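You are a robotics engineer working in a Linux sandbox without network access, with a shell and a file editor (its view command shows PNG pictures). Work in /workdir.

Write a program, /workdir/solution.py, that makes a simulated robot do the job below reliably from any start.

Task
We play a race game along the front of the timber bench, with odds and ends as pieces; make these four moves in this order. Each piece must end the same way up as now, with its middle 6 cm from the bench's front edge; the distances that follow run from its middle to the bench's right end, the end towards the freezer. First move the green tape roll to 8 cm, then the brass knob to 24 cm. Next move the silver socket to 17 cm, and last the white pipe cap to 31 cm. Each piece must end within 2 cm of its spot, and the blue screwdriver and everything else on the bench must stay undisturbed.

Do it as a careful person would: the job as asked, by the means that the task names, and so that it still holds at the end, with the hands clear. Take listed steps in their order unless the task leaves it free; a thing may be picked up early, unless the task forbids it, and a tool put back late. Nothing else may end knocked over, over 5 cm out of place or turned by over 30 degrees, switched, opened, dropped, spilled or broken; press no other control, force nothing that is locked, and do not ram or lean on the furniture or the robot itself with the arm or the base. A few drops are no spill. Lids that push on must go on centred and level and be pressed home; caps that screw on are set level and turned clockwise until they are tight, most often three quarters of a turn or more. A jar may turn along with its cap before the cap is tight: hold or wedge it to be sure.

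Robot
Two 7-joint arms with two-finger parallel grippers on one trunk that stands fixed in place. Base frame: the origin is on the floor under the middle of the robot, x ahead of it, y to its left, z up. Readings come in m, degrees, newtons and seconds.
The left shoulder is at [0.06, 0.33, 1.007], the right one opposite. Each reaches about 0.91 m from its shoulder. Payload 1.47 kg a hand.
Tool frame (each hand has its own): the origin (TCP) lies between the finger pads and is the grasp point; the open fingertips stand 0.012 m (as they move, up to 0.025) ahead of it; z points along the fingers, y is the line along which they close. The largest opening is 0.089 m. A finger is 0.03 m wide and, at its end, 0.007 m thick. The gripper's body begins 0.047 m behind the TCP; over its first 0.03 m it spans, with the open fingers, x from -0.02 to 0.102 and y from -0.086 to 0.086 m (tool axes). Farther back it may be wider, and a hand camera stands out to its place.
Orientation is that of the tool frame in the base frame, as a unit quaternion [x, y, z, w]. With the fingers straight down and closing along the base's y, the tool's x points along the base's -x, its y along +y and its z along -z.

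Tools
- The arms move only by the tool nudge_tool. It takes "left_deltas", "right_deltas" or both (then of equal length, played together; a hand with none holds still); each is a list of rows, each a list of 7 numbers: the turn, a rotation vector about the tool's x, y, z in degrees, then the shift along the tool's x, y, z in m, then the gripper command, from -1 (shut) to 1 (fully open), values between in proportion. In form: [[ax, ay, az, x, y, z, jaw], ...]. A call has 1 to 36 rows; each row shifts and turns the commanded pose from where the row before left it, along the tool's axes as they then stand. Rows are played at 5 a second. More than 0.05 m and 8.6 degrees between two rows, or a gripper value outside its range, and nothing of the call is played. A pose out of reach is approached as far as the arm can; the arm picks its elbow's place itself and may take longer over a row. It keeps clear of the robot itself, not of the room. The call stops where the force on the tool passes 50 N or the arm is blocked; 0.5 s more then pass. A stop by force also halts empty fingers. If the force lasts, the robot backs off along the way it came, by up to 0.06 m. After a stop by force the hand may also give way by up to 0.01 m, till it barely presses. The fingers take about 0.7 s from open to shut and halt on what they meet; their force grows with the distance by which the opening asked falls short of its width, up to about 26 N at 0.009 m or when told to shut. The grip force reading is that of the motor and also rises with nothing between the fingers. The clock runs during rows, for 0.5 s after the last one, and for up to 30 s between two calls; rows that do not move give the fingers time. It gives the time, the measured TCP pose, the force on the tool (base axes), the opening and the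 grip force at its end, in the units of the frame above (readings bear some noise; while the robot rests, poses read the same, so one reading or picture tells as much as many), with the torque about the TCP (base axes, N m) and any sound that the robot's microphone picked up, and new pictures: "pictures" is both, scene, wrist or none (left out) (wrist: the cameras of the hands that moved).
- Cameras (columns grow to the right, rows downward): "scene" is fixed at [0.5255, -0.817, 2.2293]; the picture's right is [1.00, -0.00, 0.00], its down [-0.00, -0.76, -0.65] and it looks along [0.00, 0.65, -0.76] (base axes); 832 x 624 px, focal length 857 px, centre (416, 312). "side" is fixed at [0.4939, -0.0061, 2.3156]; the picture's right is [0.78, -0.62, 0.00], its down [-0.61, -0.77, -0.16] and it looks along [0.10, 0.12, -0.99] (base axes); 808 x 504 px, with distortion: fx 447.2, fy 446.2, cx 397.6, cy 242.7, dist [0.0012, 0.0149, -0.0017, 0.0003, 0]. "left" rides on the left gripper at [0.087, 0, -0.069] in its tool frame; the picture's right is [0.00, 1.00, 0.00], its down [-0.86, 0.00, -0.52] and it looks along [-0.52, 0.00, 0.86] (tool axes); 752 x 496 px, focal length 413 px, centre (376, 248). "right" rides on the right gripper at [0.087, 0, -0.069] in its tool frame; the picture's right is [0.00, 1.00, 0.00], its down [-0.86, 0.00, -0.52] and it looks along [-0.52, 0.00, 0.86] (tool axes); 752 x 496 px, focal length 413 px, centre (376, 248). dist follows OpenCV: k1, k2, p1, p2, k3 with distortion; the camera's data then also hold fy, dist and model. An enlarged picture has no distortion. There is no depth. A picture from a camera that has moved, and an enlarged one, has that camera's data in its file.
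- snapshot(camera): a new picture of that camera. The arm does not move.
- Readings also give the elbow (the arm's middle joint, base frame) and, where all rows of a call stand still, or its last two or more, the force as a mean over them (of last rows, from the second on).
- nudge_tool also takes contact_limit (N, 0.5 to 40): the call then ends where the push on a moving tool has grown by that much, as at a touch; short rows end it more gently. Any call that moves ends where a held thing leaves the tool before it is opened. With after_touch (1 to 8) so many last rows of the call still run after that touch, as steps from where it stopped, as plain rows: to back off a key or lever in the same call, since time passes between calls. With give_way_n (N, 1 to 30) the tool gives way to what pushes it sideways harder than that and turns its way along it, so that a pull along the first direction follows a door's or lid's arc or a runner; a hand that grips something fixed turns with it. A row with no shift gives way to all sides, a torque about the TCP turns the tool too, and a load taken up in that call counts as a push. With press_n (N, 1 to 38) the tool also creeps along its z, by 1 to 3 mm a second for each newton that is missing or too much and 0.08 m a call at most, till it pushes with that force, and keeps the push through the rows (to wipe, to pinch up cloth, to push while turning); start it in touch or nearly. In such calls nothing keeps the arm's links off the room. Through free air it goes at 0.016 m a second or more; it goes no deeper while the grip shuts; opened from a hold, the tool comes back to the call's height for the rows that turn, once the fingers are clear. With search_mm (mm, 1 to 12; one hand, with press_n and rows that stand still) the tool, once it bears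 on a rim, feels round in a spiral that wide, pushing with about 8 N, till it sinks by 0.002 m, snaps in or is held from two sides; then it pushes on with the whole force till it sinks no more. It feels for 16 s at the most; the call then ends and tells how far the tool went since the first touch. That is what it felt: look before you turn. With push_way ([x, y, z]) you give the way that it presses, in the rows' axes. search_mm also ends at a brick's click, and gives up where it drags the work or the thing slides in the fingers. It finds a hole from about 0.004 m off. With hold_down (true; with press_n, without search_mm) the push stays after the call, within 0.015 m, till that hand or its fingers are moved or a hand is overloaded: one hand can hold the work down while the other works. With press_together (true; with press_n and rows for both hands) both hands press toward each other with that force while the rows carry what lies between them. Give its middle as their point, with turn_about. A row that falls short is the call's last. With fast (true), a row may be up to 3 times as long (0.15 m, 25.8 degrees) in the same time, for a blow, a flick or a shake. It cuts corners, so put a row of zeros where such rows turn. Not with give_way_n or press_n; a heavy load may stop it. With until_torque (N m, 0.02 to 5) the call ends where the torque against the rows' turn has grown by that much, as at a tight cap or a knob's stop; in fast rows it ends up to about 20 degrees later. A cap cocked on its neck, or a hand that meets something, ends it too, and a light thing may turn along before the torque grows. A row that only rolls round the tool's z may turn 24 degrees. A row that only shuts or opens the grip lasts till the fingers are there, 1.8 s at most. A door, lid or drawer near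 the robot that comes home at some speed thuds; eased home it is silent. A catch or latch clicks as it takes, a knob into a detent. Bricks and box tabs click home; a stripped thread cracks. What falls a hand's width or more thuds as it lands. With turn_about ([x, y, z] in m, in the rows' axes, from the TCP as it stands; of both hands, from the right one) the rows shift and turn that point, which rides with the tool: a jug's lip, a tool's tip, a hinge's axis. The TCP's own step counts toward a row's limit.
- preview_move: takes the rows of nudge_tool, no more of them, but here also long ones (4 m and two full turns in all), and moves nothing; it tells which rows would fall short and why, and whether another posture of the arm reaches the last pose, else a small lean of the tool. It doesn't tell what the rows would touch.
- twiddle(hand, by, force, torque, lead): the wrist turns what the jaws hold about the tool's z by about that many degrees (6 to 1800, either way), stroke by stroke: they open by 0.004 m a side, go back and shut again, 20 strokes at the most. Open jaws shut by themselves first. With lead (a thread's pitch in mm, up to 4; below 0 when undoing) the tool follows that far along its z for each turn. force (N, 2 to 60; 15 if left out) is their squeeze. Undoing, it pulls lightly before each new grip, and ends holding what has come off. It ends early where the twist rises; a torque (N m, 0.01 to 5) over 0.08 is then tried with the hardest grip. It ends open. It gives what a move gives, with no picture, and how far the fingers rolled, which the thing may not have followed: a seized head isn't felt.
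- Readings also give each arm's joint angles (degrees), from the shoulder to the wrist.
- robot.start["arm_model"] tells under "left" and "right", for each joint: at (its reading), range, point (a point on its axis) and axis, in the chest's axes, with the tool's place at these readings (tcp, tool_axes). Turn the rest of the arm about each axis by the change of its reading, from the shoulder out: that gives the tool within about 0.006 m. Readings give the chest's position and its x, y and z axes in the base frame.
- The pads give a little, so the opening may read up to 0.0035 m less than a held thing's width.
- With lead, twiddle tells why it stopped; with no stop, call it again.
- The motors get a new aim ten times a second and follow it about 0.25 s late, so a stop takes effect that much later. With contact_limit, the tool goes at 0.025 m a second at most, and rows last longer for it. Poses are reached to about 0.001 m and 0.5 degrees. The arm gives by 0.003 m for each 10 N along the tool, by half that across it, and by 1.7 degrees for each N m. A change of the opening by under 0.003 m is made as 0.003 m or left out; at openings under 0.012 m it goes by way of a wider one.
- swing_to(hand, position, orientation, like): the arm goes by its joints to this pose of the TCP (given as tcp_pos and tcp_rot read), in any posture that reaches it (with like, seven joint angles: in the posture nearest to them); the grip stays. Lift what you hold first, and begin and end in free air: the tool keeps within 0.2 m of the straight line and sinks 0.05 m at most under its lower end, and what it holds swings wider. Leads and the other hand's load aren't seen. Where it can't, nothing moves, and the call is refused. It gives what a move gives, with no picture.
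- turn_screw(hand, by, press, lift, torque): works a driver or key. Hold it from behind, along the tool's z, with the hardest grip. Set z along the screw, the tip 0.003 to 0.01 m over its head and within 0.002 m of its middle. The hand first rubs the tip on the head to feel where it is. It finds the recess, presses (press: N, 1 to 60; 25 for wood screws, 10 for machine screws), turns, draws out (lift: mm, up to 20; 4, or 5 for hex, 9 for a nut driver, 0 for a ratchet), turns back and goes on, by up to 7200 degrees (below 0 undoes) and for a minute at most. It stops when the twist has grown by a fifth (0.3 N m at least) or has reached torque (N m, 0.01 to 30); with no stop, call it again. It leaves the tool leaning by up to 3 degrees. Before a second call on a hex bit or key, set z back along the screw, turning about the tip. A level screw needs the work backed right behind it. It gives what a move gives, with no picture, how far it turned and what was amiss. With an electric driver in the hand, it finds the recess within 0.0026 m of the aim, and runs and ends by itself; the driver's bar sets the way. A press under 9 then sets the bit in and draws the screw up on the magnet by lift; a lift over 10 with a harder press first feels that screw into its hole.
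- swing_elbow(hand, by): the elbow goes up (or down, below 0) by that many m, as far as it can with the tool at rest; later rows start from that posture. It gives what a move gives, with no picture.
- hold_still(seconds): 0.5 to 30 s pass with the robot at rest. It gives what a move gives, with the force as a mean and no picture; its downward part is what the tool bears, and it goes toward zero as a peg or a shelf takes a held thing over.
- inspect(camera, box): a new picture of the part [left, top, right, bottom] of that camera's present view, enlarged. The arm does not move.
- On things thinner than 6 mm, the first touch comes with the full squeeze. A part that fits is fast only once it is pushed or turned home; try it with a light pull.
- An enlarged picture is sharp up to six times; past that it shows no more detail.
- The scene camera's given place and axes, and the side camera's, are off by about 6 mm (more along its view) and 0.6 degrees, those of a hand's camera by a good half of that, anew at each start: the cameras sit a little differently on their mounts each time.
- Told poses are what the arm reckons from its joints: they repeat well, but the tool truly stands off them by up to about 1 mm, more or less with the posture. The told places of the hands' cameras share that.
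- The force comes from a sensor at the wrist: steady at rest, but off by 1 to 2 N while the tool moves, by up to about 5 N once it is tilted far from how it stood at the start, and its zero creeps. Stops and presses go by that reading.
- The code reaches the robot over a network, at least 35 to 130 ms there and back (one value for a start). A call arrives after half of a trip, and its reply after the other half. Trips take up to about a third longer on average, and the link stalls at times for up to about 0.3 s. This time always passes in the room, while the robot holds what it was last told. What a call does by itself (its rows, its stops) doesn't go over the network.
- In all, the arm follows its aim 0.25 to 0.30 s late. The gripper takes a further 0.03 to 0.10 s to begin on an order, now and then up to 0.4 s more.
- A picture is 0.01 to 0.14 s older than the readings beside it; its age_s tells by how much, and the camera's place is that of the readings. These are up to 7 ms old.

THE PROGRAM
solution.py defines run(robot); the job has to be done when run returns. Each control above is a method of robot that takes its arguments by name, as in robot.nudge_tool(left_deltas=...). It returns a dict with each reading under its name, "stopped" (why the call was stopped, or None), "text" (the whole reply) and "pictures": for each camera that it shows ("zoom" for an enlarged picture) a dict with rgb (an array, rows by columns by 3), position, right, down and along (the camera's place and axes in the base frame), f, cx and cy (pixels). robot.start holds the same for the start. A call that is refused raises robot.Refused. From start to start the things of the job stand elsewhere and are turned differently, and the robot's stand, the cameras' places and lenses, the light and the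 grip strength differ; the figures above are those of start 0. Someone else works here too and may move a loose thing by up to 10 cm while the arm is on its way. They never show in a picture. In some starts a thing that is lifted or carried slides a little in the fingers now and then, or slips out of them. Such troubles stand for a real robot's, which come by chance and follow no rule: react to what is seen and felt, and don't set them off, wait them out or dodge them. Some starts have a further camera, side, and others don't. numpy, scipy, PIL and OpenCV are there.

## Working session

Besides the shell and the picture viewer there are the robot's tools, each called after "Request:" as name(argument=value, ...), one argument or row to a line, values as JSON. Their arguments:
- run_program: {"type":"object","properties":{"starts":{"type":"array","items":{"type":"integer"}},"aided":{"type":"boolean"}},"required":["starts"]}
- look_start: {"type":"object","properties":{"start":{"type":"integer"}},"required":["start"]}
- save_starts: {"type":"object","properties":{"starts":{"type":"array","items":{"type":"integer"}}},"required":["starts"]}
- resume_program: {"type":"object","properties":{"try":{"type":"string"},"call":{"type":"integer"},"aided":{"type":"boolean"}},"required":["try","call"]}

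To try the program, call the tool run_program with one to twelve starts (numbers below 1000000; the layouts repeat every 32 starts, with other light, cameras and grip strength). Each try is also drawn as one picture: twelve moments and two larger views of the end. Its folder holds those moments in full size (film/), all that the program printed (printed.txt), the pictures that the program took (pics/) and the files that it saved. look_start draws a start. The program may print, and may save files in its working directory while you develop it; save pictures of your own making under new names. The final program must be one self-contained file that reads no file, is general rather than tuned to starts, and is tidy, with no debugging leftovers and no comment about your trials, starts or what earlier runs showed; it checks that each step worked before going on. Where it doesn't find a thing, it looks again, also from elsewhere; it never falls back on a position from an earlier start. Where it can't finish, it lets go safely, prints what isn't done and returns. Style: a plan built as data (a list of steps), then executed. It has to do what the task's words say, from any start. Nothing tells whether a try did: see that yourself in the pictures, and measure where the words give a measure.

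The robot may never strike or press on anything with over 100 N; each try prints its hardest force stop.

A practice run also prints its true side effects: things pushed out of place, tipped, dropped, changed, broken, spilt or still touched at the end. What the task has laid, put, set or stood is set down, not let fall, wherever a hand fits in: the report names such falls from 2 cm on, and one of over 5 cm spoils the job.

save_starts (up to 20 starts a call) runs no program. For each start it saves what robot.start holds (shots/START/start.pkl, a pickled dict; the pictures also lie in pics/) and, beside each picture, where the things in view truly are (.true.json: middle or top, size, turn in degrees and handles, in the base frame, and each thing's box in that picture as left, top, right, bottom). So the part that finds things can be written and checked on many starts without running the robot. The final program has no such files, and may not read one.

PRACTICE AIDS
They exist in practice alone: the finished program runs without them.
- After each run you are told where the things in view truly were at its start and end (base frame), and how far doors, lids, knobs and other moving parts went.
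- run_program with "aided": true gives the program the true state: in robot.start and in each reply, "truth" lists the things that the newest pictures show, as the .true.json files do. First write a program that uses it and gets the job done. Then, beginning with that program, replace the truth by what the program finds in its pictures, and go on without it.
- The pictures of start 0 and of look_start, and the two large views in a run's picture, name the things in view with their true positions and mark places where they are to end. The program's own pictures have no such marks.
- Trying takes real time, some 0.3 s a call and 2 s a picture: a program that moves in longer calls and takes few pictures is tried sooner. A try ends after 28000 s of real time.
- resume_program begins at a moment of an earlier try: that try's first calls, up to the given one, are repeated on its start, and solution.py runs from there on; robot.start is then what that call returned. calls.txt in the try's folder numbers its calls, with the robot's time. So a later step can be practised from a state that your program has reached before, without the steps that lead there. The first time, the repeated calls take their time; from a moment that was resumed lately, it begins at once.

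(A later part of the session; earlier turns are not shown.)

View /workdir/viz/ends.png

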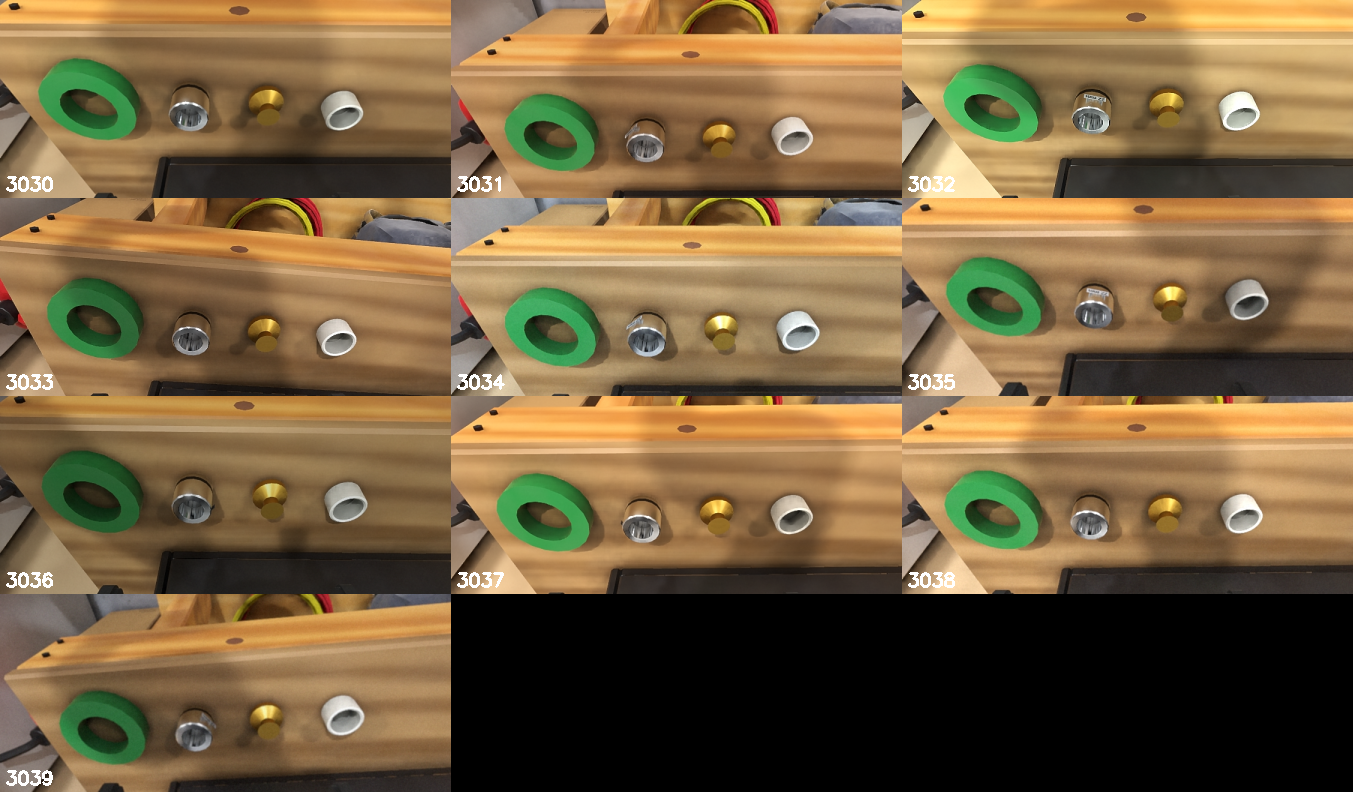

